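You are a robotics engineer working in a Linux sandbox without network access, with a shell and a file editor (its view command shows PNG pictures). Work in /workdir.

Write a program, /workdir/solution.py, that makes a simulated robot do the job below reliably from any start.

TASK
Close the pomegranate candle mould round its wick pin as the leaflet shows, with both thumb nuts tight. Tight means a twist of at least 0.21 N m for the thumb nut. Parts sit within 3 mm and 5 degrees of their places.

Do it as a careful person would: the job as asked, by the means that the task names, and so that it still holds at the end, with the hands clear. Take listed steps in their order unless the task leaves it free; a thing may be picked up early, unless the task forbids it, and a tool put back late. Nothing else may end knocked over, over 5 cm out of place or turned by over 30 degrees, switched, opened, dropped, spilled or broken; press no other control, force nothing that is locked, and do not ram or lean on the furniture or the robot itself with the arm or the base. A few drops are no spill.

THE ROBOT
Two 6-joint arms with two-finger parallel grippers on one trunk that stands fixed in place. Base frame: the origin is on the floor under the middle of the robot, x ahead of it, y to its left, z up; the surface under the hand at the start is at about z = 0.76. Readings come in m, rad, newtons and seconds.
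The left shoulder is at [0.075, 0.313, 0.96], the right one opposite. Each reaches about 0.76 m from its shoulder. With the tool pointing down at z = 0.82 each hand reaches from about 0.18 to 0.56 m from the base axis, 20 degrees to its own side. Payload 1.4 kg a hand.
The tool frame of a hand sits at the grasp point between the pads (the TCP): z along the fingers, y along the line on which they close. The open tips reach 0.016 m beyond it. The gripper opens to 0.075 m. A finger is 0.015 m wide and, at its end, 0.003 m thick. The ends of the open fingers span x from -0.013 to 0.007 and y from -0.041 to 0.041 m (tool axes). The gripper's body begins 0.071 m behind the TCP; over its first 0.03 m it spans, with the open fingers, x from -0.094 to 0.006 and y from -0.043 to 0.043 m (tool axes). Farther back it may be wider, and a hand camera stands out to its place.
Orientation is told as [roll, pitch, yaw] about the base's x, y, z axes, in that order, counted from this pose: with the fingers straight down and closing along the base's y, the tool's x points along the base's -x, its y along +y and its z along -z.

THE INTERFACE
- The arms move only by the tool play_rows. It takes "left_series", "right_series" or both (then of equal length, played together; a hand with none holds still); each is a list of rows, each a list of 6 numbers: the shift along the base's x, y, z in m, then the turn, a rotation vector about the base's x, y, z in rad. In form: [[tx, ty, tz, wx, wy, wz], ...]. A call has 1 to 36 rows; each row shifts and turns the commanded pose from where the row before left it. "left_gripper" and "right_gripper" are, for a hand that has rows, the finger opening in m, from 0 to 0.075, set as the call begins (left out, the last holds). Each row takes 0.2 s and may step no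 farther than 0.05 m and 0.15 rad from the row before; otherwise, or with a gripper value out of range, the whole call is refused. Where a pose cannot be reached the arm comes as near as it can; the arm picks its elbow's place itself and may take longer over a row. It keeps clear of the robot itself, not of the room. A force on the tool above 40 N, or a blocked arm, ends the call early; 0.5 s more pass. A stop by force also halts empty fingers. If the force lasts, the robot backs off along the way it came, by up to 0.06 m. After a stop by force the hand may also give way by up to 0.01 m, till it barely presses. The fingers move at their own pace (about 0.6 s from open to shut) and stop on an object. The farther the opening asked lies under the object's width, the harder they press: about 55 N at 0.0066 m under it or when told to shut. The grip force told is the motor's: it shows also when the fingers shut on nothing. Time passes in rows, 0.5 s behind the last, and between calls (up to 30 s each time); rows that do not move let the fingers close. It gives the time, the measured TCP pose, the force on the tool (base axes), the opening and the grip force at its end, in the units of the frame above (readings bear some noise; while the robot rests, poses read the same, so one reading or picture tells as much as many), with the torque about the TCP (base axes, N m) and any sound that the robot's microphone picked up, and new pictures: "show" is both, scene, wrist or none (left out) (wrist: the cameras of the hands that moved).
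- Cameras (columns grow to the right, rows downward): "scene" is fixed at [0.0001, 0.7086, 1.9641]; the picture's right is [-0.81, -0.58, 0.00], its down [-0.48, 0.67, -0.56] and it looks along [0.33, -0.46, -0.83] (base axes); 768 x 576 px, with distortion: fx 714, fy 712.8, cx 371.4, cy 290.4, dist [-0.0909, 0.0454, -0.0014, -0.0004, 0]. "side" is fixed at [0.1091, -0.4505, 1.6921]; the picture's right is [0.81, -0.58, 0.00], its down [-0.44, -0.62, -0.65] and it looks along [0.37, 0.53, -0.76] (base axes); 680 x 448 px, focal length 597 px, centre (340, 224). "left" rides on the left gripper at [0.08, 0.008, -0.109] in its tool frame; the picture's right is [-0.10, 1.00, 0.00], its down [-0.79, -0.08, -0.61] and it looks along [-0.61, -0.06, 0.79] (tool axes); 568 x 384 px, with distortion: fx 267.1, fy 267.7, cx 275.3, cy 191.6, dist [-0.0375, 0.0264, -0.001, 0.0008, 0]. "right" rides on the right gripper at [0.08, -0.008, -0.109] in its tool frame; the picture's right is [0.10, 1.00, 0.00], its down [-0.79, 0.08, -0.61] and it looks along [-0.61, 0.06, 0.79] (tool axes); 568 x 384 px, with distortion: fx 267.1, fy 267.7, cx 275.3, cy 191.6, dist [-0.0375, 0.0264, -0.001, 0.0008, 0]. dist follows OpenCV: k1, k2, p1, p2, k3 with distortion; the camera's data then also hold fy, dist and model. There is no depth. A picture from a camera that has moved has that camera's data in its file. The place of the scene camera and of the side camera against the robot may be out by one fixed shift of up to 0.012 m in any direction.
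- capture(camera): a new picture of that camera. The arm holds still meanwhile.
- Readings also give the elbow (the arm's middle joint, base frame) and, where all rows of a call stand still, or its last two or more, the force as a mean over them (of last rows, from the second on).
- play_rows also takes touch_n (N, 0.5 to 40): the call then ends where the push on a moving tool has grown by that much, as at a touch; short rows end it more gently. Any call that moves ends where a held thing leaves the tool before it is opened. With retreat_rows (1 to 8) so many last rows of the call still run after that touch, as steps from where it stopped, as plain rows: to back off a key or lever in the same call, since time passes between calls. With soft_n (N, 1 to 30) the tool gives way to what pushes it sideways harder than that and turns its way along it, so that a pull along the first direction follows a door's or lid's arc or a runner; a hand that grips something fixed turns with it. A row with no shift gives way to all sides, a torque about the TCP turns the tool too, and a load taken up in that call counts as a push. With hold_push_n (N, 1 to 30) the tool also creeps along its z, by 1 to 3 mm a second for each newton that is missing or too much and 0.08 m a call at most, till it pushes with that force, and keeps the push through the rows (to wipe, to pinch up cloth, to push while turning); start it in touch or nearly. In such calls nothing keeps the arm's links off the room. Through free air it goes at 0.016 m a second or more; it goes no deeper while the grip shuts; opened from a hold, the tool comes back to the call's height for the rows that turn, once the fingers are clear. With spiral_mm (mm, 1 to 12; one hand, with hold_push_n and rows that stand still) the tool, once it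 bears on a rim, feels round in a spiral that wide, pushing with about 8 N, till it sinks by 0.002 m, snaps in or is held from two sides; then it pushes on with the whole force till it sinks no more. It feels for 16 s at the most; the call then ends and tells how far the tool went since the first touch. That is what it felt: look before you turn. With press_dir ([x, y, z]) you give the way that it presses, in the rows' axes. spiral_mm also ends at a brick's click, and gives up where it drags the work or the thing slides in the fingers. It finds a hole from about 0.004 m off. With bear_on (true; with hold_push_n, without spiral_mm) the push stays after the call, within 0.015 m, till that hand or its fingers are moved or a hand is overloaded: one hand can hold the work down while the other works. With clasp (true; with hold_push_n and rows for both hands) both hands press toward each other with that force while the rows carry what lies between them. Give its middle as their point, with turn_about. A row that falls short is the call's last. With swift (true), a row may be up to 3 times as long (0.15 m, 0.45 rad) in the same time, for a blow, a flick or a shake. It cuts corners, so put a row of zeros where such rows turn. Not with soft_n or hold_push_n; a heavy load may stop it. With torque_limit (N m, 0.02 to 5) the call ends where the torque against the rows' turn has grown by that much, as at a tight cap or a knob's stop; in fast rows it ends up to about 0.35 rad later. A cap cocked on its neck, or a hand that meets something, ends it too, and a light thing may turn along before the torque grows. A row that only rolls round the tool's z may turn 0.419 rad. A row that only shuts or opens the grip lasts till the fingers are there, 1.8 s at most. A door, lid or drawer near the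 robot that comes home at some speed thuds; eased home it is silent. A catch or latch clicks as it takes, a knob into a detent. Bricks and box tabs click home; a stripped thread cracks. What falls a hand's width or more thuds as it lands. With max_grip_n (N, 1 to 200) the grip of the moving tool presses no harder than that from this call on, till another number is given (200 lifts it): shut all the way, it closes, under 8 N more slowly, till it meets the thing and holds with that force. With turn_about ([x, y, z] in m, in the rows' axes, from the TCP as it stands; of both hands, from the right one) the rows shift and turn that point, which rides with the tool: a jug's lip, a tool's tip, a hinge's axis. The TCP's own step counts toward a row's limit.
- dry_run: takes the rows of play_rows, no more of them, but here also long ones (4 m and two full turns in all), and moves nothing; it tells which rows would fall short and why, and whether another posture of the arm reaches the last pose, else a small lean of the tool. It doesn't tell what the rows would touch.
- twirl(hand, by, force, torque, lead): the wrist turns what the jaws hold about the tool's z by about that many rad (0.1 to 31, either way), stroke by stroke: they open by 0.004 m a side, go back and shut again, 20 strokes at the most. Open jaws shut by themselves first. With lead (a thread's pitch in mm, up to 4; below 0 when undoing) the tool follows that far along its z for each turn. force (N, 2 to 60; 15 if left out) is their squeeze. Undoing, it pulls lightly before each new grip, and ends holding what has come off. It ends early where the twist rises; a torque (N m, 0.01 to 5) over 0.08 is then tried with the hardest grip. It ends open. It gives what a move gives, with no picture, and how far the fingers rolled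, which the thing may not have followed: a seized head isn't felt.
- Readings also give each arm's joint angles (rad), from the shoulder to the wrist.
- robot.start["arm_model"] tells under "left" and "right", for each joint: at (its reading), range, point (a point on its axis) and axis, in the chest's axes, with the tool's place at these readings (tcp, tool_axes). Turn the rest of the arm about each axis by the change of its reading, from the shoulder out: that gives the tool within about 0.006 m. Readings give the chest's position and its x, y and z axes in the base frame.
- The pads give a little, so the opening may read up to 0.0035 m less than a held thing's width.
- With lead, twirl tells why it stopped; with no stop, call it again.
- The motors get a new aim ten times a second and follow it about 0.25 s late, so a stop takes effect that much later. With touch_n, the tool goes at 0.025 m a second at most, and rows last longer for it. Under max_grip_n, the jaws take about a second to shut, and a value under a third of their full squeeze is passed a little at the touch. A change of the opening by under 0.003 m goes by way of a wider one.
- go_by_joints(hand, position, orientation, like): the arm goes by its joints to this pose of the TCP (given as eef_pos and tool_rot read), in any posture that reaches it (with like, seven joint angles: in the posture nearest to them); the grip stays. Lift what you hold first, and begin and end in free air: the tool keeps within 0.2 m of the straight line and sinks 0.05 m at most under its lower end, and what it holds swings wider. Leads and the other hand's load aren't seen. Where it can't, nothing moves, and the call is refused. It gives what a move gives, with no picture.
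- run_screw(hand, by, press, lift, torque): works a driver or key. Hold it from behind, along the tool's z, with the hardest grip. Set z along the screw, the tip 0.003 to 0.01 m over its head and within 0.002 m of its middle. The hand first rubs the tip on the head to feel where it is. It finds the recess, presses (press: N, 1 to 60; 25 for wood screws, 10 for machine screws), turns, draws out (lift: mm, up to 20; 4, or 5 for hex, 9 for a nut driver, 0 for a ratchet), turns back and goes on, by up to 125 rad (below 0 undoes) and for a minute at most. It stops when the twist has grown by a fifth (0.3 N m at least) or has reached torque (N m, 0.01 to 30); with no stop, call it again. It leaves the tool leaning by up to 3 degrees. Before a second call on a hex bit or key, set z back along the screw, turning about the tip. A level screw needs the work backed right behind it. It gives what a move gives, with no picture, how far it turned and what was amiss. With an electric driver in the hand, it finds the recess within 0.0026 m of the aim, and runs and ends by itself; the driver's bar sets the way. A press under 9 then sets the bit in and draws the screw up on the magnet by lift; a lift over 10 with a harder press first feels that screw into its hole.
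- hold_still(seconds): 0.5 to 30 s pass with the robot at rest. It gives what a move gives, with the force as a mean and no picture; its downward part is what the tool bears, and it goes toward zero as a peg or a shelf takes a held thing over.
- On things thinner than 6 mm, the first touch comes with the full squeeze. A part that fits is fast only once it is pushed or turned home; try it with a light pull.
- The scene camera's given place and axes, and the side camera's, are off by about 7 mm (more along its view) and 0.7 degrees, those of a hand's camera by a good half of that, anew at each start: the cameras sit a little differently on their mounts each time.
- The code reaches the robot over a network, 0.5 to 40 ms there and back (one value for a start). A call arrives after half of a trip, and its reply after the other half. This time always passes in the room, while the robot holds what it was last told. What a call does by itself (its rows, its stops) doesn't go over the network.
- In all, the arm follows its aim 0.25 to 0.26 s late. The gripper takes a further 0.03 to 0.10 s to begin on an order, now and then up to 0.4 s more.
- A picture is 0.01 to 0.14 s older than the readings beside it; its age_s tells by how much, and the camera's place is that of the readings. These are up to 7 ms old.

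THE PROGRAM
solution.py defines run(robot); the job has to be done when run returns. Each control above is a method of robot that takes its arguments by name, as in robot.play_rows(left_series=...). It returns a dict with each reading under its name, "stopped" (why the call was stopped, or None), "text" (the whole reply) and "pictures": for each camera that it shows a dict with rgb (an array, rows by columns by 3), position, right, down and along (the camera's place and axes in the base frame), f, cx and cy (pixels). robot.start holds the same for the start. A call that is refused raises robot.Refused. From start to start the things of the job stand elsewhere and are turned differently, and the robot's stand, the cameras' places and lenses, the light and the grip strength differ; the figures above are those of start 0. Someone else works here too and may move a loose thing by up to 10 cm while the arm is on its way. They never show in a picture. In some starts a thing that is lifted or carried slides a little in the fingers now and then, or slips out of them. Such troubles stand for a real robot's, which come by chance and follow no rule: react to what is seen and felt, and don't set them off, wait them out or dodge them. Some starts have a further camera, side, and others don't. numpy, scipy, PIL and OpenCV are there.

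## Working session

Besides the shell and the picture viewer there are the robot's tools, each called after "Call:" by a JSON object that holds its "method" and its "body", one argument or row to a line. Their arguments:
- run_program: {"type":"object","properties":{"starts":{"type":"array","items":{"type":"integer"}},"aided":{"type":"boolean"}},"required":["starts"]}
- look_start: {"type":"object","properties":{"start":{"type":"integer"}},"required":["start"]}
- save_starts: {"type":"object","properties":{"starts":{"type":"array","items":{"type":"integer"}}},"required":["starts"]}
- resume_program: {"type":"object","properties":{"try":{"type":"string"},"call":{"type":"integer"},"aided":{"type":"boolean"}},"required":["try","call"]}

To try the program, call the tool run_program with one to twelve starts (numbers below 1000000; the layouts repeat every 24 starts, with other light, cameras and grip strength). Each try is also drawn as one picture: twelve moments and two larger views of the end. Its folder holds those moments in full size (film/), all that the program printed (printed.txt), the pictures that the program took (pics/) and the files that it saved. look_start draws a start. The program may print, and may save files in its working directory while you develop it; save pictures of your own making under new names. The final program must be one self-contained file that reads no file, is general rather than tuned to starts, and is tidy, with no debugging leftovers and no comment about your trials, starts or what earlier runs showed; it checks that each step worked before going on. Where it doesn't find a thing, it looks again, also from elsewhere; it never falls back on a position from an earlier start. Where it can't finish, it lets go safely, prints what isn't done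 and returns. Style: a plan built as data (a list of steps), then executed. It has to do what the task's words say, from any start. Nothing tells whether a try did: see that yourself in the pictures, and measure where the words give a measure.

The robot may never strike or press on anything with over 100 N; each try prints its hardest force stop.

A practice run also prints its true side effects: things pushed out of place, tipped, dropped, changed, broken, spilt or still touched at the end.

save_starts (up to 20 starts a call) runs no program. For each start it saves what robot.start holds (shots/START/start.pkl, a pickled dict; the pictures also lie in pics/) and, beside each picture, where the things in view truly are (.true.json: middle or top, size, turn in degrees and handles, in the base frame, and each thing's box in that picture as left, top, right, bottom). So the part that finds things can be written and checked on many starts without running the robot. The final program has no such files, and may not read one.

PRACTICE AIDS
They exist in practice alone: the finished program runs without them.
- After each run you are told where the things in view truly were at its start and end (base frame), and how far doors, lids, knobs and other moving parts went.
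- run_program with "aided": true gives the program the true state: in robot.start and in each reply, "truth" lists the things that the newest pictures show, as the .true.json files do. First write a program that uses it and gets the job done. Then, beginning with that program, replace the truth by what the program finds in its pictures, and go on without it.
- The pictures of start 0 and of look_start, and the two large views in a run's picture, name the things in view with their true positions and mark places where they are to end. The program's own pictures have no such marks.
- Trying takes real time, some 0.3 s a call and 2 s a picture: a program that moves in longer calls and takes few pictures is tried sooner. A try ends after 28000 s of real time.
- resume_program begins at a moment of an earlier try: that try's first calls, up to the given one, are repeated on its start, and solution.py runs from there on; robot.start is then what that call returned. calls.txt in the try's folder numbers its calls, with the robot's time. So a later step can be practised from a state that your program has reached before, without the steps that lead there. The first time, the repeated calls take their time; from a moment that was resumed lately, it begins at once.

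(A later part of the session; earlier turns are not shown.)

```bash
cd /workdir; cat src/40_arm* src/50_belief*
```

```text
# ---------------------------------------------------------------- the arms

JOINTS = [0, 1, 3, 4, 5, 6]
OPEN = 0.075
CLEAR = TABLE + 0.115  # nothing among the parts stands as high as this
STILL = np.zeros(6)
MARGINS = np.array([0.05, 0.05, 0.3, 0.05, 0.05, 0.05])  # what each joint should have left for corrections
EASE_OUT = (0.45, 0.3, 0.17, 0.08)  # a move that ends slowly ends without overshoot
CRAMPED = 20.0  # the cost of a pose that leaves less
SAG = np.array([0, 3.8, 1.5, 10, 11.5, 0]) * DEG  # how far each joint gives, per metre of the hand's lever
WEIGHT_AT = (-0.03, 0, -0.11)
# What the readings don't tell: joint offsets, a shift of the arm, the hand's mount, and a rest that changes with the posture.
WANDER = spread(0.5, 0.2)
ARM_SPREAD = np.r_[np.array([1.5, 1.5, 1.5, 3, 2]) * DEG, np.array([6, 6, 15]) * MM, spread(3, (0.5, 0.5, 2)), WANDER]


class Arm:
    """One arm: its kinematics, corrected by what its camera has shown, and its moves.

    The kinematics take any number of poses or of joint readings at once.
    """

    def __init__(self, robot, side):
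        self.robot, self.side = robot, side
        model = robot.start["arm_model"][side]
        chest = pose(np.array(robot.start["chest axes"]).T, robot.start["chest position"])
        points = apply(chest, np.array(model["point"])[JOINTS])
        axes = unit(np.array(model["axis"])[JOINTS] @ chest[:3, :3].T)
        self.lines = np.stack([np.c_[axes, np.zeros(6)], np.c_[points, np.ones(6)]], -1)
        self.twists = [np.vstack([np.c_[cross_matrix(axis), np.cross(point, axis)], np.zeros(4)]) for axis, point in zip(axes, points)]
        self.shoulder = points[0]
        self.zero = np.array(model["at"])[JOINTS]
        self.limits = np.array(model["range"])[JOINTS].T + [[0.04, 0.04, 0.1, 0.04, 0.04, 0.04], [-0.04] * 6]
        self.home = chest @ pose(Rotation.from_matrix(np.array(model["tool_axes"]).T).as_matrix(), model["tcp"])
        self.errors = np.zeros(len(ARM_SPREAD))
        self.load = self.in_hand = self.as_grasped = self.load_match = None
        self.steady = True
        self.read(robot.start)
        self.aim = self.seen_from = self.joints
        self.lens = inv(self.chain(self.joints)[0]) @ View(robot.start["pictures"][side]).camera

    def nudge(self, step):
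        self.errors = self.errors + step

    def chain(self, joints):
        """The tool's pose as the robot reckons it, and how each joint moves it."""
        T, lines = np.broadcast_to(np.eye(4), joints.shape[:-1] + (4, 4)), []
        for angle, axis, twist in zip(np.moveaxis(joints - self.zero, -1, 0)[..., None, None], self.lines, self.twists):
            lines.append(T[..., :3, :] @ axis)
            T = T @ (np.eye(4) + np.sin(angle) * twist + (1 - np.cos(angle)) * (twist @ twist))
        T = T @ self.home
        axes, points = np.moveaxis(np.stack(lines, -3), -1, 0)
        return T, np.concatenate([np.cross(axes, T[..., None, :3, 3] - points), axes], -1)

    def fingers(self, joints=None, errors=None):
        """Where the fingers truly are at these readings."""
        joints = self.joints if joints is None else joints
        errors = self.errors if errors is None else errors
        T, J = self.chain(joints)
        weight = T[..., :3, :3] @ WEIGHT_AT
        lever = J[..., 2] + J[..., 3] * weight[..., 1:2] - J[..., 4] * weight[..., :1]
        T = self.chain(joints + np.r_[errors[:5], 0] - SAG * lever)[0]
        return shift(*errors[5:8]) @ nudged(T, errors[8:14] + errors[14:])

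    def bearing(self, point):
        return heading(np.asarray(point)[..., :2] - self.shoulder[:2])

    def converge(self, place, target, joints):
        for _ in range(14):
            gap = gap_between(place(joints), target)
            if np.abs(gap).max() < 2e-5:
                break
            J = self.chain(joints)[1]
            step = np.linalg.solve(J @ J.swapaxes(-1, -2) + 1e-5 * np.eye(6), J @ gap[..., None])[..., 0]
            joints = joints + step / np.maximum(2 * np.abs(step).max(-1, keepdims=True), 1)
            joints[..., 2] = np.maximum(joints[..., 2], 0.12)
        return joints, np.abs(gap).max(-1) < 1e-3

    def solve(self, target, near=None):
        """The readings at which the fingers truly have this pose, and each joint's room to its limits (below 0: out of reach)."""
        if near is None:
            near = np.zeros(target.shape[:-2] + (6,)) + (self.zero[0], 0.7, 1.1, 1.2, np.pi / 2, 0)
            near[..., 0] += self.lines[0, 2, 0] * (self.bearing(target[..., :3, 3]) - self.bearing(self.home[:3, 3]))
            near[..., 5] = heading((inv(self.chain(near)[0]) @ target)[..., 0]) * np.sign(self.lines[5, :, 0] @ self.home[:, 2])
        joints, found = self.converge(self.fingers, target, near)
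        return joints, np.where(found[..., None], np.minimum(joints - self.limits[0], self.limits[1] - joints), -1)

    def strain(self, target):
        """How awkward the pose is for the arm; infinite where it is out of reach."""
        room = self.solve(target)[1]
        return np.where(room.min(-1) > 0, np.exp(-room / 0.12).sum(-1) + CRAMPED * (room < MARGINS).any(-1), np.inf)

    def reach(self, target, near=None):
        joints, room = self.solve(target, near)
        if room.min() < -0.03:
            raise Setback(f"the {self.side} hand can't reach there")
        return joints

    def raised(self, T):
        """The pose, lifted as far as the hand and its load need to pass over the parts."""
        points, sizes = hand_body(self.opening)
        lowest = (apply(T, points)[:, 2] - sizes).min()
        if self.load:
            lowest = min(lowest, apply(T @ self.in_hand, self.load.shape.hull)[:, 2].min())
        return shift(z=max(CLEAR - lowest, 0)) @ T

    def lifted(self, joints):
        return np.clip(self.solve(self.raised(self.fingers(joints)), joints)[0], *self.limits)

    def read(self, reply):
        side, self.reply = self.side, reply
        self.reading = pose(Rotation.from_euler("xyz", reply[side + "_tool_rot"]).as_matrix(), reply[side + "_eef_pos"]) @ turn(y=np.pi)
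        self.joints = self.converge(lambda q: self.chain(q)[0], self.reading, np.array(reply[side + "_joint angles"])[JOINTS])[0]
        self.opening = reply[side + "_grip_width"]

    def play(self, rows, opening=None, **options):
        """Plays the rows, and tells whether they all ran."""
        if opening is not None:
            options[self.side + "_gripper"] = float(np.clip(opening, 0, OPEN))
        for first in range(0, len(rows), 36):
            options[self.side + "_series"] = np.array(rows[first:first + 36], float).tolist()
            try:
                self.read(self.robot.play_rows(**options))
            except self.robot.Refused as why:
                self.aim = self.joints
                raise Setback(f"a move was refused ({why})") from why
            stopped = self.reply["stopped"]
            if stopped:
                self.aim = self.joints
                self.read(self.robot.hold_still(seconds=0.5))
            if self.load and not self.holds(self.load.shape):
                thing, self.load = self.load, None
                thing.lose(self.fingers()[:3, 3])
                raise Setback(f"the {thing.name} slipped out of the fingers")
            if stopped:
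                return False
        return True

    def holds(self, shape):
        return max(shape.width - 5 * MM, shape.width / 4) < self.opening < shape.width + 3 * MM

    def grip(self, opening):
        self.steady = False
        self.play([STILL] * 2, opening)

    def settle(self):
        """Waits till the arm has stopped swinging."""
        for _ in range(4):
            if not self.steady:
                before = self.reading
                self.play([STILL])
                self.steady = (abs(gap_between(before, self.reading)) < spread(0.6, 0.25)).all()

    def felt(self, what):
        """The upright part of the force or the torque on the resting hand."""
        self.play([STILL] * 3)
        return self.reply[f"{self.side}_{what}"][2]

    def follow(self, path, pace=0.02, swing=0.1, trim=False, **options):
        """Through a list of joint readings, at no more than the pace (m) and the swing (rad) a row.

        With trim, which is for free air, the rows also make up for what the soft joints lag behind their aim.
        """
        if trim:
            self.settle()
        rows, before, self.steady = [], self.reading if trim else self.chain(self.aim)[0], False
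        for joints in path:
            after = self.chain(joints)[0]
            gap = gap_between(before, after)
            count = int(max(norm(gap[:3]) / pace, norm(gap[3:]) / swing, abs(joints[2] - self.aim[2]) / (5 * pace))) + 1
            rows, before, self.aim = rows + [gap / count] * count, after, joints
        return self.play(rows[:-1] + [share * rows[-1] for share in EASE_OUT], **options)

    def line(self, *targets, **options):
        """Straight from pose to pose."""
        path = [self.aim]
        for target in targets:
            path.append(self.reach(target, path[-1]))
        return self.follow(path[1:], **options)

    def rise(self, **options):
        self.follow([self.lifted(self.aim)], **options)

    def travel(self, target, **options):
        """Up, over the parts by the joints, and down to the pose."""
        goal = self.reach(target)
        first, last = self.lifted(self.aim), self.lifted(goal)
        way = np.linspace(first, last, int(np.abs(last - first).max() / 0.12) + 2)
        path = [self.lifted(joints) for joints in way] + [goal] if np.abs(goal - self.aim).max() > 0.02 else [goal]
        if not self.follow(path, 0.035, 0.14, **options):
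            raise Setback(f"the {self.side} hand was stopped on its way")

    def look(self):
        """A picture from this hand, with the hand itself marked as hiding what is behind it."""
        self.settle()
        view = View(self.robot.capture(camera=self.side)["pictures"][self.side])
        view.camera = self.fingers() @ self.lens
        view.hidden = view.outline([apply(inv(self.lens), hull) for hull in both_fingers(FINGER, self.opening) + [PALM]], 3)
        return view

    def find_fingers(self):
        """Measures where the camera sits against the fingers, and tells whether it could."""
        view = self.look()
        view.hidden[:] = False
        fit = view.fit(finger_shape(self.opening), inv(self.lens), stiffness(5, 0.05), 12)
        if fit.match > GOOD_MATCH:
            self.lens = inv(fit.pose)
        return fit.match > GOOD_MATCH


# ---------------------------------------------------------------- what is known

FIT_NOISE = np.diag(spread(0.2, 0.15) ** 2)


class Thing:
    """A part. Its place is its pose on the base that it stands on, or in the room; None while it isn't found."""

    def __init__(self, shape):
        self.shape, self.name = shape, shape.name
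        self.base = self.place = self.last_at = None

    @property
    def pose(self):
        if self.base is None:
            return self.place
        return None if self.base.pose is None else self.base.pose @ self.place

    def nudge(self, step):
        if self.place is not None:
            self.place = nudged(self.place, step)

    def lose(self, point):
        self.base, self.place, self.last_at = None, None, point


class Belief:
    """A Kalman filter over the arms' hidden errors and the things' places."""

    def __init__(self):
        self.slots, self.cov = {}, np.zeros((0, 0))

    def reset(self, owner, doubt):
        if owner not in self.slots:
            self.slots[owner] = len(self.cov) + np.arange(len(doubt))
            self.cov = np.pad(self.cov, (0, len(doubt)))
        slot = self.slots[owner]
        self.cov[slot], self.cov[:, slot] = 0, 0
        self.loosen(owner, doubt)

    def loosen(self, owner, doubt):
        self.cov[self.slots[owner], self.slots[owner]] += np.square(doubt)

    def put(self, thing, place, doubt, base=None):
        thing.base, thing.place = base, place
        self.reset(thing, doubt)

    def forget_posture(self, arm):
        """The part of an arm's error that goes with its posture fades as it moves on."""
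        kept = np.exp(-norm(arm.joints - arm.seen_from))
        slot = self.slots[arm][-6:]
        self.cov[slot] *= kept
        self.cov[:, slot] *= kept
        self.cov[slot, slot] += (1 - kept ** 2) * WANDER ** 2
        arm.errors[-6:] *= kept
        arm.seen_from = arm.joints

    def expect(self, arm, thing):
        """The thing's pose in the hand's camera, how that changes with the state, and its covariance."""
        def in_camera(errors):
            return inv(arm.fingers(None, errors) @ arm.lens) @ thing.pose
        T, H = in_camera(arm.errors), np.zeros((6, len(self.cov)))
        H[:, self.slots[arm]] = np.array([step_between(T, in_camera(arm.errors + step)) / 1e-5 for step in 1e-5 * np.eye(len(arm.errors))]).T
        H[:, self.slots[thing]] = np.eye(6)
        if thing.base:
            H[:, self.slots[thing.base]] = adjoint(inv(thing.place))
        return T, H, H @ self.cov @ H.T

    def surprise(self, arm, thing, fit):
        """How many standard deviations the fit lies from what was expected."""
        T, _, cov = self.expect(arm, thing)
        miss = step_between(fit.pose, T)
        return np.sqrt(abs(miss @ np.linalg.solve(np.eye(6) + fit.info @ (cov + FIT_NOISE), fit.info) @ miss))

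    def correct(self, arm, thing, fit):
        info = np.linalg.solve(np.eye(6) + fit.info @ FIT_NOISE, fit.info)
        total = np.zeros(len(self.cov))
        for _ in range(3):
            T, H, cov = self.expect(arm, thing)
            gain = self.cov @ H.T @ np.linalg.solve(np.eye(6) + info @ cov, info)
            step = gain @ (H @ total - step_between(fit.pose, T)) - total
            total += step
            for owner, slot in self.slots.items():
                owner.nudge(step[slot])
        self.cov -= gain @ H @ self.cov
        self.cov = (self.cov + self.cov.T) / 2
```

```bash
cd /workdir; cat src/60_scene*
```

```text
# ---------------------------------------------------------------- finding the parts

WORK_AREA = np.array([(0.15, -0.6), (0.74, 0.6)])
MIDDLE_SPOTS = [(0.45, 0.0), (0.45, 0.14), (0.45, -0.14), (0.58, 0.0), (0.33, 0.0)]
SURVEY_SPOTS = [(0.53, 0.27), (0.56, -0.27), (0.63, -0.08), (0.63, -0.42), (0.63, 0.15), (0.63, 0.4), (0.4, -0.35), (0.4, 0.35),
                (0.45, -0.1), (0.45, 0.1), (0.3, -0.1), (0.3, 0.15)]
PLATE_VIEWS = [(0.22, 0, 0.15), (0.2, -0.9, 0.1), (0.2, 0.9, 0.1), (0.22, 0.4, 0.45), (0.18, -0.4, 0)]  # distance, swing, pitch
SIGHT = np.array([-0.4, 0, 0.917])  # from the camera to the middle of what the hand leaves free, in the tool's axes
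PUSHED = spread((4, 4, 0), (0, 0, 3))
IN_HOLDER, PIN_DEPTH, PIN_PLAY = shift(z=4 * MM), 10 * MM, spread(0.4, (3, 3, 1))
PATCH_AREAS = {"pink": 0.122 * 0.058, "yellow": 0.028 ** 2}


def in_work_area(point):
    return (WORK_AREA[0] < point[:2]).all() and (point[:2] < WORK_AREA[1]).all()


class Scene:
    """The arms and the parts, and the looking that keeps track of them."""

    def __init__(self, robot):
        self.arms = self.left, self.right = Arm(robot, "left"), Arm(robot, "right")
        self.things = [Thing(shape) for shape in (PLATE, LOWER, UPPER, HOLDER, PIN, NUT, NUT)]
        self.plate, self.lower, self.upper, self.holder, self.pin, *self.nuts = self.things
        self.belief, self.searches = Belief(), Counter()
        for arm in self.arms:
            self.belief.reset(arm, ARM_SPREAD)

    def park(self, *arms):
        for arm in arms or self.arms:
            out_of_the_way = hand_pose((0.28, 0.42 * np.sign(arm.shoulder[1]), 1.0), 0, 0)
            if norm(arm.fingers()[:3, 3] - out_of_the_way[:3, 3]) > 0.05:
                arm.travel(out_of_the_way)

    def make_room_for(self, arm):
        self.park(*(other for other in self.arms if other is not arm))

    def arm_for(self, point):
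        """The free arm on that side, or near the middle the one that is there already."""
        return min(self.arms, key=lambda arm: (bool(arm.load), norm(arm.shoulder - point) + 0.4 * norm(arm.fingers()[:3, 3] - point)))

    def aim_camera(self, arm, point, distance, swing=0.0, pitch=0.1):
        """Turns the hand's camera on the point, from as near to the swing and the pitch as the arm can."""
        options, costs = [], []
        for share in (1, 0.6, 0.2):
            for more in np.arange(0, 0.8, 0.1):
                T = hand_pose((0, 0, 0), arm.bearing(point) + swing * share, pitch + more)
                options.append(arm.raised(shift(*(point - apply(T, CAMERA_AT + distance * SIGHT))) @ T))
                costs.append(3 * more - 3 * share)
        self.make_room_for(arm)
        arm.travel(options[np.argmin(arm.strain(np.array(options)) + costs)])

    def look(self, arm):
        view = arm.look()
        self.belief.forget_posture(arm)
        if arm.load:
            self.measure_load(arm, view)
        return view

    def measure_load(self, arm, view):
        """Sees how the load sits in the fingers, which let it slide along their pads but hardly across them."""
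        lever = adjoint(arm.as_grasped)
        prior = lever.T @ stiffness((2, 0.5, 2), (0.7, 2, 0.7)) @ lever
        def fit_from(start):
            return view.fit(arm.load.shape, inv(arm.lens) @ start, prior, 8)
        fit = fit_from(arm.as_grasped)
        if fit.match < max(arm.load_match - 0.15, GOOD_MATCH):
            starts = [shift(x * MM, 0, z * MM) @ turn(y=y * DEG) @ arm.in_hand for x in (0, -4, 4) for z in (0, 4, 8, 12) for y in (0, -5, 5)]
            other = fit_from(arm.lens @ max(map(fit_from, starts), key=lambda fit: fit.match).pose)
            if other.match > max(fit.match + 0.1, GOOD_MATCH):
                fit, arm.as_grasped = other, arm.lens @ other.pose
        if fit.match > GOOD_MATCH:
            arm.in_hand, arm.load_match = arm.lens @ fit.pose, fit.match
        arm.load.place = arm.fingers() @ arm.in_hand

    def screened(self, thing):
        """The thing's shape, with the other things as what may hide it."""
        screens = []
        for other in self.things:
            if other.base is thing or other is not thing and other.pose is not None and thing.pose is not None:
                T = other.place if other.base is thing else inv(thing.pose) @ other.pose
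                screens += [(T, ends) for ends in other.shape.boxes if norm(T[:3, 3]) < 0.2]
        return replace(thing.shape, screens=screens)

    def track(self, arm, view, thing):
        """Corrects the belief by this view of the thing, if it shows about where it is expected."""
        if thing.pose is None:
            return False
        shape = self.screened(thing)
        T, _, cov = self.belief.expect(arm, thing)
        prior = inv(4 * cov + np.diag(spread(1, 0.7) ** 2))
        fits = [view.fit(shape, start, prior, 6) for start in (T, view.slide(shape, T)[1])]
        fits = [view.fit(shape, fit.pose, prior / 4, 2) for fit in fits if fit.match] + [NO_FIT]
        fit = max(fits, key=lambda fit: fit.match * fit.seen ** 0.2)
        if fit.match < GOOD_MATCH or fit.seen < 0.1:
            return False
        if self.belief.surprise(arm, thing, fit) > 6 and fit.match > SURE_MATCH and fit.seen > 0.25:
            self.belief.loosen(thing.base or thing, PUSHED)
        if self.belief.surprise(arm, thing, fit) > 7:
            return False
        self.belief.correct(arm, thing, fit)
        return True

    def observe(self, arm, *things):
        """Takes a picture, and gives those of the things that it shows in their places."""
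        view = self.look(arm)
        return [thing for thing in things if self.track(arm, view, thing)]

    def confirm(self, thing, needed=2):
        """Whether so many views from different sides show the thing in its place; if not, it counts as lost."""
        point = apply(thing.pose, thing.shape.hull).mean(0)
        bases = self.mould() if thing.base is self.plate else [thing.base] if thing.base else []
        arm, views = self.arm_for(point), 0
        for swing in (0.6, -0.6, 0, 1.1, -1.1):
            self.aim_camera(arm, point, 0.17, swing)
            views += thing in self.observe(arm, *(base for base in bases if base is not thing), thing)
            if views == needed:
                return True
        thing.lose(point)
        return False

    def mould(self):
        return [self.plate] + [half for half in (self.lower, self.upper) if half.base is self.plate]

    def adopt(self, arm, view, thing, fit):
        """Takes the fit for the thing's new place."""
        T = view.camera @ fit.pose
        if thing is self.plate:
            self.belief.put(thing, shift(z=TABLE - T[2, 3]) @ upright(T), spread((30, 30, 0.5), (0.05, 0.05, 10)))
        elif tilt(T) < 15 * DEG:
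            self.belief.put(thing, upright(T), spread(20, (3, 3, 10)))
        else:
            self.belief.put(thing, T, spread(20, (10, 10, 1)))
        self.belief.correct(arm, thing, fit)

    def spot_plate(self, arm, view):
        """Looks for the plate all over the view: any red spot may be one of its wax drops."""
        places = [view.on_level(pixel, TABLE + PLATE_TOP * MM) for pixel in view.drops[view.free(view.drops)]]
        guesses = [shift(*place) @ spin @ shift(*-drop) for place in places if in_work_area(place) and view.distance(place) < 0.42
                   for drop in PLATE.drops[[0, -1]] for spin in spins(60)]
        fit = view.search(self.screened(self.plate), guesses, 12)
        if fit.match < SURE_MATCH or fit.seen < 0.5:
            return False
        if self.plate.pose is not None and self.belief.surprise(arm, self.plate, fit) < 10:
            self.belief.correct(arm, self.plate, fit)
        else:
            self.adopt(arm, view, self.plate, fit)
        return True

    def find_plate(self, arm):
        for swing in (0, 0.6, -0.6):
            for spot in MIDDLE_SPOTS:
                self.aim_camera(arm, np.r_[spot, TABLE], 0.26, swing)
                if self.spot_plate(arm, self.look(arm)):
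                    return
        raise Setback("the clamp plate is nowhere to be seen")

    def calibrate(self, arm):
        """Learns the arm's errors from views of the plate, which lies level on the table."""
        self.find_plate(arm)
        views, fingers = 0, False
        for distance, swing, pitch in PLATE_VIEWS:
            self.aim_camera(arm, apply(self.plate.pose, (0, 0, 0.03)), distance, swing * np.sign(arm.shoulder[1]), pitch)
            fingers = fingers or arm.find_fingers()
            view = self.look(arm)
            views += self.spot_plate(arm, view) if not views else self.track(arm, view, self.plate) or self.spot_plate(arm, view)
        if not fingers or views < 4:
            raise Setback(f"the {arm.side} camera doesn't show the fingers and the plate clearly")

    def strange_patches(self, view, colour):
        """Patches of the colour in the work area that no known thing accounts for."""
        known = [apply(inv(view.camera) @ thing.pose, thing.shape.hull) for thing in self.things
                 if thing.pose is not None and thing.shape.colour == colour]
        view.known = view.outline([hull for hull in known if hull[:, 2].min() > 0.02], 5)
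        return [place for place in view.patches(colour, PATCH_AREAS[colour]) if in_work_area(place)]

    def recognise(self, view, place, colour):
        """For each shape of that colour and each way that it may lie: its best fit to the patch, on the table or on the mould."""
        sight = view.camera[:3, 3] - place
        levels = (5, 25, 50, 82) if norm(place - self.plate.pose[:3, 3]) < 0.14 else (5,)
        spots = [shift(*place + sight * (level - 5) * MM / sight[2] - (0, 0, 13 * MM)) for level in levels]
        return {(shape, lie): view.search(shape, [spot @ rest for spot in spots for rest in shape.rests(lie, int(0.5 / shape.hull[:, 0].max() / 2))])
                for shape in (LOWER, UPPER, HOLDER, NUT) if shape.colour == colour for lie in shape.lies}

    def inspect(self, place, colour):
        """Close looks at a patch, till it is plain what it is; where that is a missing thing, it is found."""
        arm, votes = self.arm_for(place), Counter()
        for swing, enough in ((0, 0.72), (0.7, 0.62), (-0.7, 0.5)):
            self.aim_camera(arm, place, 0.2 if colour == "pink" else 0.17, swing)
            view = self.look(arm)
            near = [other for other in self.strange_patches(view, colour) if norm(other - place) < 0.07]
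            if not near:
                return
            fits = self.recognise(view, min(near, key=lambda other: norm(other - place)), colour)
            votes.update({kind: fit.match for kind, fit in fits.items()})
            kind = max(votes, key=votes.get)
            if fits[kind].match > enough:
                for thing in [thing for thing in self.things if thing.shape is kind[0] and thing.place is None][:1]:
                    self.adopt(arm, view, thing, fits[kind])
                return

    def survey(self, thing, distance):
        """Views of the table with the arms that took them, beginning where the thing last was; each survey looks from another side."""
        swing = (0, 0.7, -0.7)[self.searches[thing] % 3]
        self.searches[thing] += 1
        last = thing.last_at
        for spot in SURVEY_SPOTS if last is None else [last[:2]] + sorted(SURVEY_SPOTS, key=lambda spot: norm(spot - last[:2])):
            point = np.r_[spot, TABLE]
            arm = self.arm_for(point)
            self.aim_camera(arm, point, distance, swing)
            yield arm, self.look(arm)

    def find_by_colour(self, thing):
        """Looks for the thing, and on the way finds the other missing things that it sees."""
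        inspected = []
        for _, view in self.survey(thing, 0.3):
            for colour in PATCH_AREAS:
                missing = [other for other in self.things if other.shape.colour == colour and other.place is None]
                places = [place for place in self.strange_patches(view, colour) if view.distance(place) < 0.42] if missing else []
                matches = [max(fit.match for fit in self.recognise(view, place, colour).values()) for place in places]
                for match, place in sorted(zip(matches, places), key=lambda item: -item[0]):
                    fresh = all(norm(place - other) > 0.02 for other in inspected)
                    if fresh and match > GOOD_MATCH and any(other.place is None for other in missing):
                        inspected.append(place)
                        self.inspect(place, colour)
            if thing.place is not None:
                return

    def find_pin(self):
        """The pin stands in its holder at first; once lost, it may stand there or in the mould, or lie on the table."""
        self.find(self.holder)
        pin, last = self.pin, self.pin.last_at
        for base, place in [(self.holder, IN_HOLDER)] + [(self.plate, self.pin_seat())] * (self.lower.base is self.plate):
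            if last is None or norm((base.pose @ place)[:2, 3] - last[:2]) < 0.05:
                self.belief.put(pin, place, PIN_PLAY, base)
                if last is None or self.confirm(pin):
                    return
        pin.lose(last)
        for arm, view in self.survey(pin, 0.22):
            score, rod = max(view.rods(int(PIN_LENGTH)), key=lambda item: item[0])
            fit = view.search(PIN, [rod @ PIN.rests(PIN.lies[0], 180)[0]])
            if score > 0.15 and fit.match > GOOD_MATCH:
                self.belief.put(pin, view.camera @ fit.pose, spread(6, (3, 3, 1)))
                if self.confirm(pin):
                    return
        pin.lose(last)

    def pin_seat(self):
        return self.lower.place @ shift(z=CAVITY_FLOOR * MM - PIN_DEPTH)

    def find(self, *things):
        """Looks for those of the things, and of what they stand on, whose place isn't known."""
        for thing in things:
            if thing.base:
                self.find(thing.base)
            elif thing.place is None and thing is self.plate:
                self.find_plate(self.arm_for(thing.last_at))
            elif thing.place is None:
                self.find(self.plate)
                self.find_pin() if thing is self.pin else self.find_by_colour(thing)
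            if thing.pose is None:
                raise Setback(f"the {thing.name} is nowhere to be seen")
```

```bash
cd /workdir; cat src/70_handling*
```

```text
# ---------------------------------------------------------------- handling the parts

REST_SPOTS = [(0.27, -0.06), (0.28, -0.2)]  # bare table between the robot and the work
LIFT = ((0, 0), (0.06, 0))  # moves that must be possible from a place: a rise and a turn each
WAYS_IN = [(0, 17, 0), (0, 9, 1)] + [(slant, 17, 10 * abs(slant)) for slant in (0.1, -0.1, 0.2, -0.2, 0.28, -0.28, 0.35, -0.35)]
REGRASP, MOST_RESTS = 3.0, 3
SEEK = np.array([(0, 0), (2, 0), (-2, 0), (0, 2), (0, -2), (3.5, 0), (-3.5, 0), (2, 2), (-2, 2), (2, -2), (-2, -2)]) * MM


class Handler(Scene):
    """Chooses grasps, picks things up and sets them down."""

    def __init__(self, robot):
        super().__init__(robot)
        self.failed_picks = []

    def crowding(self, thing, hands, opening, floor):
        """What it costs that the hand comes near the floor or other things; infinite where it would run into them."""
        points, sizes = hand_body(opening)
        heights = hands[:, 2, :3] @ points.T + hands[:, 2, 3:] - sizes
        low = (np.where(sizes > 0, TABLE + 7 * MM, floor[:, None] + 1 * MM) - heights).max(1)
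        gaps = np.where(low < 3 * MM, 1.0, 0.0)
        for other in self.things:
            if other is not thing and other.pose is not None:
                local = inv(other.pose) @ hands
                near = (norm(local[:, :3, 3], axis=1) < 0.27) & (gaps > 1 * MM)
                body = points @ local[near, :3, :3].swapaxes(1, 2) + local[near, None, :3, 3]
                for ends in other.shape.boxes:
                    gaps[near] = np.minimum(gaps[near], (norm(body - np.clip(body, *ends), axis=2) - sizes).min(1))
        return np.where(gaps > 1 * MM, 3 * np.exp(-gaps / (3 * MM)) + np.maximum(low, 0) / MM, np.inf)

    def costs(self, thing, places, grasps, moves, spare=12 * MM):
        """For each arm, place and grasp: how awkward it is to hold the thing there and make the moves."""
        hands = places[:, None] @ grasps
        floor = np.broadcast_to((places[:, 2, :3] @ thing.shape.hull.T + places[:, 2, 3:]).min(1)[:, None], hands.shape[:2])
        down, cost = hands[..., 2, 2] < -0.4, np.full((2, *hands.shape[:2]), np.inf)
        cost[:, down] = 2 * (1 + hands[down, 2, 2]) + self.crowding(thing, hands[down], thing.shape.width + spare, floor[down])
        for arm, table in zip(self.arms, cost):
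            for rise, spin in moves:
                place, grasp = np.nonzero(np.isfinite(table))
                if len(place):
                    table[place, grasp] += arm.strain(shift(z=rise) @ places[place] @ turn(z=spin) @ grasps[grasp]) / len(moves)
        return cost

    def least_costs(self, thing, place, moves):
        """For each arm and grasp: the cost with the thing at the place, or turned so that it comes to the same."""
        return self.costs(thing, place @ thing.shape.twins, thing.shape.grasps, moves).min(1)

    def load_costs(self, arm, places, moves):
        """The costs of the places for the load as the arm holds it."""
        return self.costs(arm.load, places, inv(arm.in_hand)[None], moves)[self.arms.index(arm), :, 0]

    def rests(self, thing):
        """Poses on the table in which the thing can be put aside."""
        others = [other.pose[:2, 3] for other in self.things if other is not thing and other.pose is not None]
        spot = max(REST_SPOTS, key=lambda spot: min([0.15] + [norm(spot - other) for other in others]))
        return shift(*spot, TABLE) @ np.vstack([thing.shape.rests(lie, 30) for lie in thing.shape.lies + thing.shape.tips])

    def detours(self, thing, direct):
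        """What it costs to go on from each rest, and what each arm and grasp cost when rests may be used."""
        table = np.array([self.least_costs(thing, rest, LIFT) for rest in self.rests(thing)])
        to_go = direct
        for _ in range(MOST_RESTS):
            onward = (table + to_go).min((1, 2)) + REGRASP
            to_go = np.minimum(direct, (table + onward[:, None, None]).min(0))
        return onward, to_go

    def choose_grasp(self, thing, direct):
        """The arm, the grasp, the slant and the opening that begin the easiest way to the goal."""
        shape, places = thing.shape, thing.pose @ thing.shape.twins
        picks = np.array([self.costs(thing, places, shape.grasps @ turn(x=slant), LIFT, spare * MM) + cost for slant, spare, cost in WAYS_IN])
        picks += 20 * norm(shape.grasps[:, :2, 3], axis=1)
        hands = places[:, None] @ shape.grasps
        for failed in self.failed_picks:
            picks += REGRASP * (hands[..., :3, 1] @ failed[:3, 1]) ** 6 * (norm(hands[..., :3, 3] - failed[:3, 3], axis=2) < 0.03)
        total = picks + direct[:, None]
        if total.min() > picks.min() + REGRASP + 1:
            total = picks + self.detours(thing, direct)[1][:, None]
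        if np.isinf(total.min()):
            thing.lose(thing.pose[:3, 3])
            raise Setback(f"no grasp brings the {thing.name} to its place")
        way, arm, twin, grasp = np.unravel_index(total.argmin(), total.shape)
        slant, spare, _ = WAYS_IN[way]
        return self.arms[arm], shape.twins[twin] @ shape.grasps[grasp], slant, shape.width + spare * MM

    def close_in(self, arm, hand, watched, opening, heights):
        """Brings the open hand down in stages, with a look before each; hand gives its pose so high over the goal."""
        self.make_room_for(arm)
        self.belief.loosen(watched[0], spread(2, (0, 0, 1)) if watched[0] is self.plate else spread(2, 1))
        arm.travel(hand(heights[0]), opening=opening)
        misses = 0
        for height in heights[1:]:
            misses = 0 if self.observe(arm, *watched) else misses + 1
            if misses > (height < 0.01):
                watched[0].lose(hand(0)[:3, 3])
                raise Setback(f"the {watched[0].name} isn't where it was")
            if not arm.line(hand(height), trim=True, pace=0.008):
                raise Setback("the hand met something on its way down")

    def pick(self, thing, arm, grasp, slant, opening):
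        """Closes in on the thing, grips it and lifts it."""
        def hand(height):
            return shift(z=height) @ thing.pose @ grasp @ turn(x=slant)
        self.failed_picks.append(hand(0))
        self.close_in(arm, hand, [thing.base, thing] if thing.base else [thing], opening, (0.06, 0.035, 0.018, 0.007))
        flat = thing is self.pin and thing.base is None
        arm.line(hand(-0.005 if flat else 0), trim=True, pace=0.004)
        arm.grip(0)
        if not arm.holds(thing.shape):
            thing.lose(thing.pose[:3, 3])
            raise Setback(f"the fingers missed the {thing.name}")
        self.failed_picks.pop()
        x, _, z = (0, 0, 0) if flat else (inv(arm.fingers()) @ hand(0))[:3, 3]
        arm.load, arm.load_match, start = thing, SURE_MATCH, hand(0)
        arm.in_hand = arm.as_grasped = shift(x, 0, z) @ inv(grasp)
        thing.base, thing.place = None, arm.fingers() @ arm.in_hand
        arm.line(shift(z=0.025) @ start, pace=0.005)
        arm.rise(pace=0.012)
        self.look(arm)

    def release(self, arm, place=None, doubt=None):
        """Eases off, opens the fingers and draws them up. The load is now at that place on the plate, or else to be looked for."""
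        arm.follow([arm.joints])
        thing, arm.load = arm.load, None
        if place is None:
            thing.lose(arm.fingers()[:3, 3])
        else:
            self.belief.put(thing, place, doubt, self.plate)
        arm.grip(thing.shape.width + 12 * MM)
        arm.rise(pace=0.012)

    def put_aside(self, arm, onward=0.0):
        """Sets the load down on the table, in the rest that is easiest now and from there on; if none suits, just as it hangs."""
        thing = arm.load
        places = self.rests(thing)[:, None] @ thing.shape.twins
        costs = self.load_costs(arm, places.reshape(-1, 4, 4), LIFT).reshape(places.shape[:2]) + np.minimum(onward, 100).reshape(-1, 1)
        hand = places[np.unravel_index(costs.argmin(), costs.shape)] @ inv(arm.in_hand)
        if np.isinf(costs.min()):
            hand = hand_pose(hand[:3, 3], arm.bearing(hand[:3, 3]), 0.1)
            lowest = np.vstack([apply(arm.in_hand, thing.shape.hull), FINGER])
            hand = shift(z=TABLE - apply(hand, lowest)[:, 2].min()) @ hand
        self.make_room_for(arm)
        arm.travel(shift(z=0.03) @ hand)
        arm.line(shift(z=0.012) @ hand)
        arm.line(shift(z=-0.004) @ hand, trim=True, pace=0.003)
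        self.release(arm)

    def holder_of(self, thing):
        return next((arm for arm in self.arms if arm.load is thing), None)

    def lies_at(self, thing, seat, height):
        """Whether the thing, looked for if need be, is already at the seat or up to so high over it; it then counts as part of the mould."""
        self.find(self.plate, thing)
        if thing.base is self.holder or self.holder_of(thing):
            return False
        place = inv(self.plate.pose) @ thing.pose
        gaps = np.array([step_between(seat @ twin, place) for twin in thing.shape.twins])
        there = (abs(gaps - (0, 0, height / 2, 0, 0, 0)) < spread((4, 4, 2.5 + height / 2 / MM), 8)).all(1).any()
        if there and thing.base is None:
            self.belief.put(thing, place, spread(2, 2), self.plate)
        return there

    def fetch(self, thing, seat, moves):
        """Ends with the thing in a hand that can bring it to the seat on the plate; gives that arm and the seat as it suits it."""
        for _ in range(2 * MOST_RESTS):
            self.find(self.plate, thing)
            goal = self.plate.pose @ seat
            direct = self.least_costs(thing, goal, moves)
            if not self.holder_of(thing):
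                self.pick(thing, *self.choose_grasp(thing, direct))
            arm = self.holder_of(thing)
            costs = self.load_costs(arm, goal @ thing.shape.twins, moves)
            if np.isfinite(costs.min()):
                return arm, seat @ thing.shape.twins[costs.argmin()]
            self.put_aside(arm, self.detours(thing, direct)[0])
        raise Setback(f"no grasp brings the {thing.name} to its place")

    def holding_at(self, arm, seat, height, aside=(0, 0)):
        """The hand's pose that has its load so high over the seat."""
        return shift(*aside, height) @ self.plate.pose @ seat @ inv(arm.in_hand)

    def height_over(self, arm, seat):
        return arm.fingers()[2, 3] - self.holding_at(arm, seat, 0)[2, 3]

    def hover(self, arm, seat, entry):
        """Brings the load over the seat, with a look at the mould past it on the way."""
        self.make_room_for(arm)
        over = arm.raised(self.holding_at(arm, seat, 0))
        for beside in sorted((over @ shift(y=side) for side in (0.06, -0.06)), key=arm.strain):
            arm.travel(arm.fingers(np.clip(arm.solve(beside)[0], *arm.limits)))
            if self.observe(arm, *self.mould()):
                break
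        else:
            self.plate.lose(self.plate.pose[:3, 3])
            raise Setback("the mould isn't where it was")
        arm.travel(self.holding_at(arm, seat, entry + 0.035))
        arm.line(self.holding_at(arm, seat, entry + 0.018), trim=True, pace=0.006)

    def touch_down(self, arm, seat, entry, aside, depth):
        """A last look, then down on the seat's entry, and on so much deeper if nothing is in the way."""
        self.observe(arm, *self.mould())
        aside = rot((0, 0, heading(arm.fingers()[:3, 1]) - np.pi / 2))[:2, :2] @ aside
        for height in (0.009, 0.003):
            arm.line(self.holding_at(arm, seat, entry + height, aside), trim=True, pace=0.003)
        arm.line(self.holding_at(arm, seat, entry - depth, aside), pace=0.002)
        return aside

    def insert(self, arm, seat, entry):
        """Finds the way into the seat, which begins so high over it, and lowers the load all the way."""
        self.hover(arm, seat, entry)
        for offset in SEEK:
            self.touch_down(arm, seat, entry, offset, 0.009)
            if self.height_over(arm, seat) < entry - 0.004:
                for depth in (0.002, 0.005, 0.009):
                    arm.line(self.holding_at(arm, seat, -depth), pace=0.006)
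                    if self.height_over(arm, seat) < 0.0015:
                        return
            arm.line(self.holding_at(arm, seat, entry + 0.022), pace=0.008)
        raise Setback(f"the {arm.load.name} doesn't go into its place")

    def get_clear(self):
        """Lifts the hands above the parts; one without a load opens first."""
        for arm in self.arms:
            if arm.raised(arm.fingers())[2, 3] > arm.fingers()[2, 3] + 0.01:
                if not arm.load:
                    arm.grip(arm.opening + 12 * MM)
                arm.rise(pace=0.012)

    def withdraw(self):
        for arm in self.arms:
            if arm.load:
                self.put_aside(arm)
        self.park()
```

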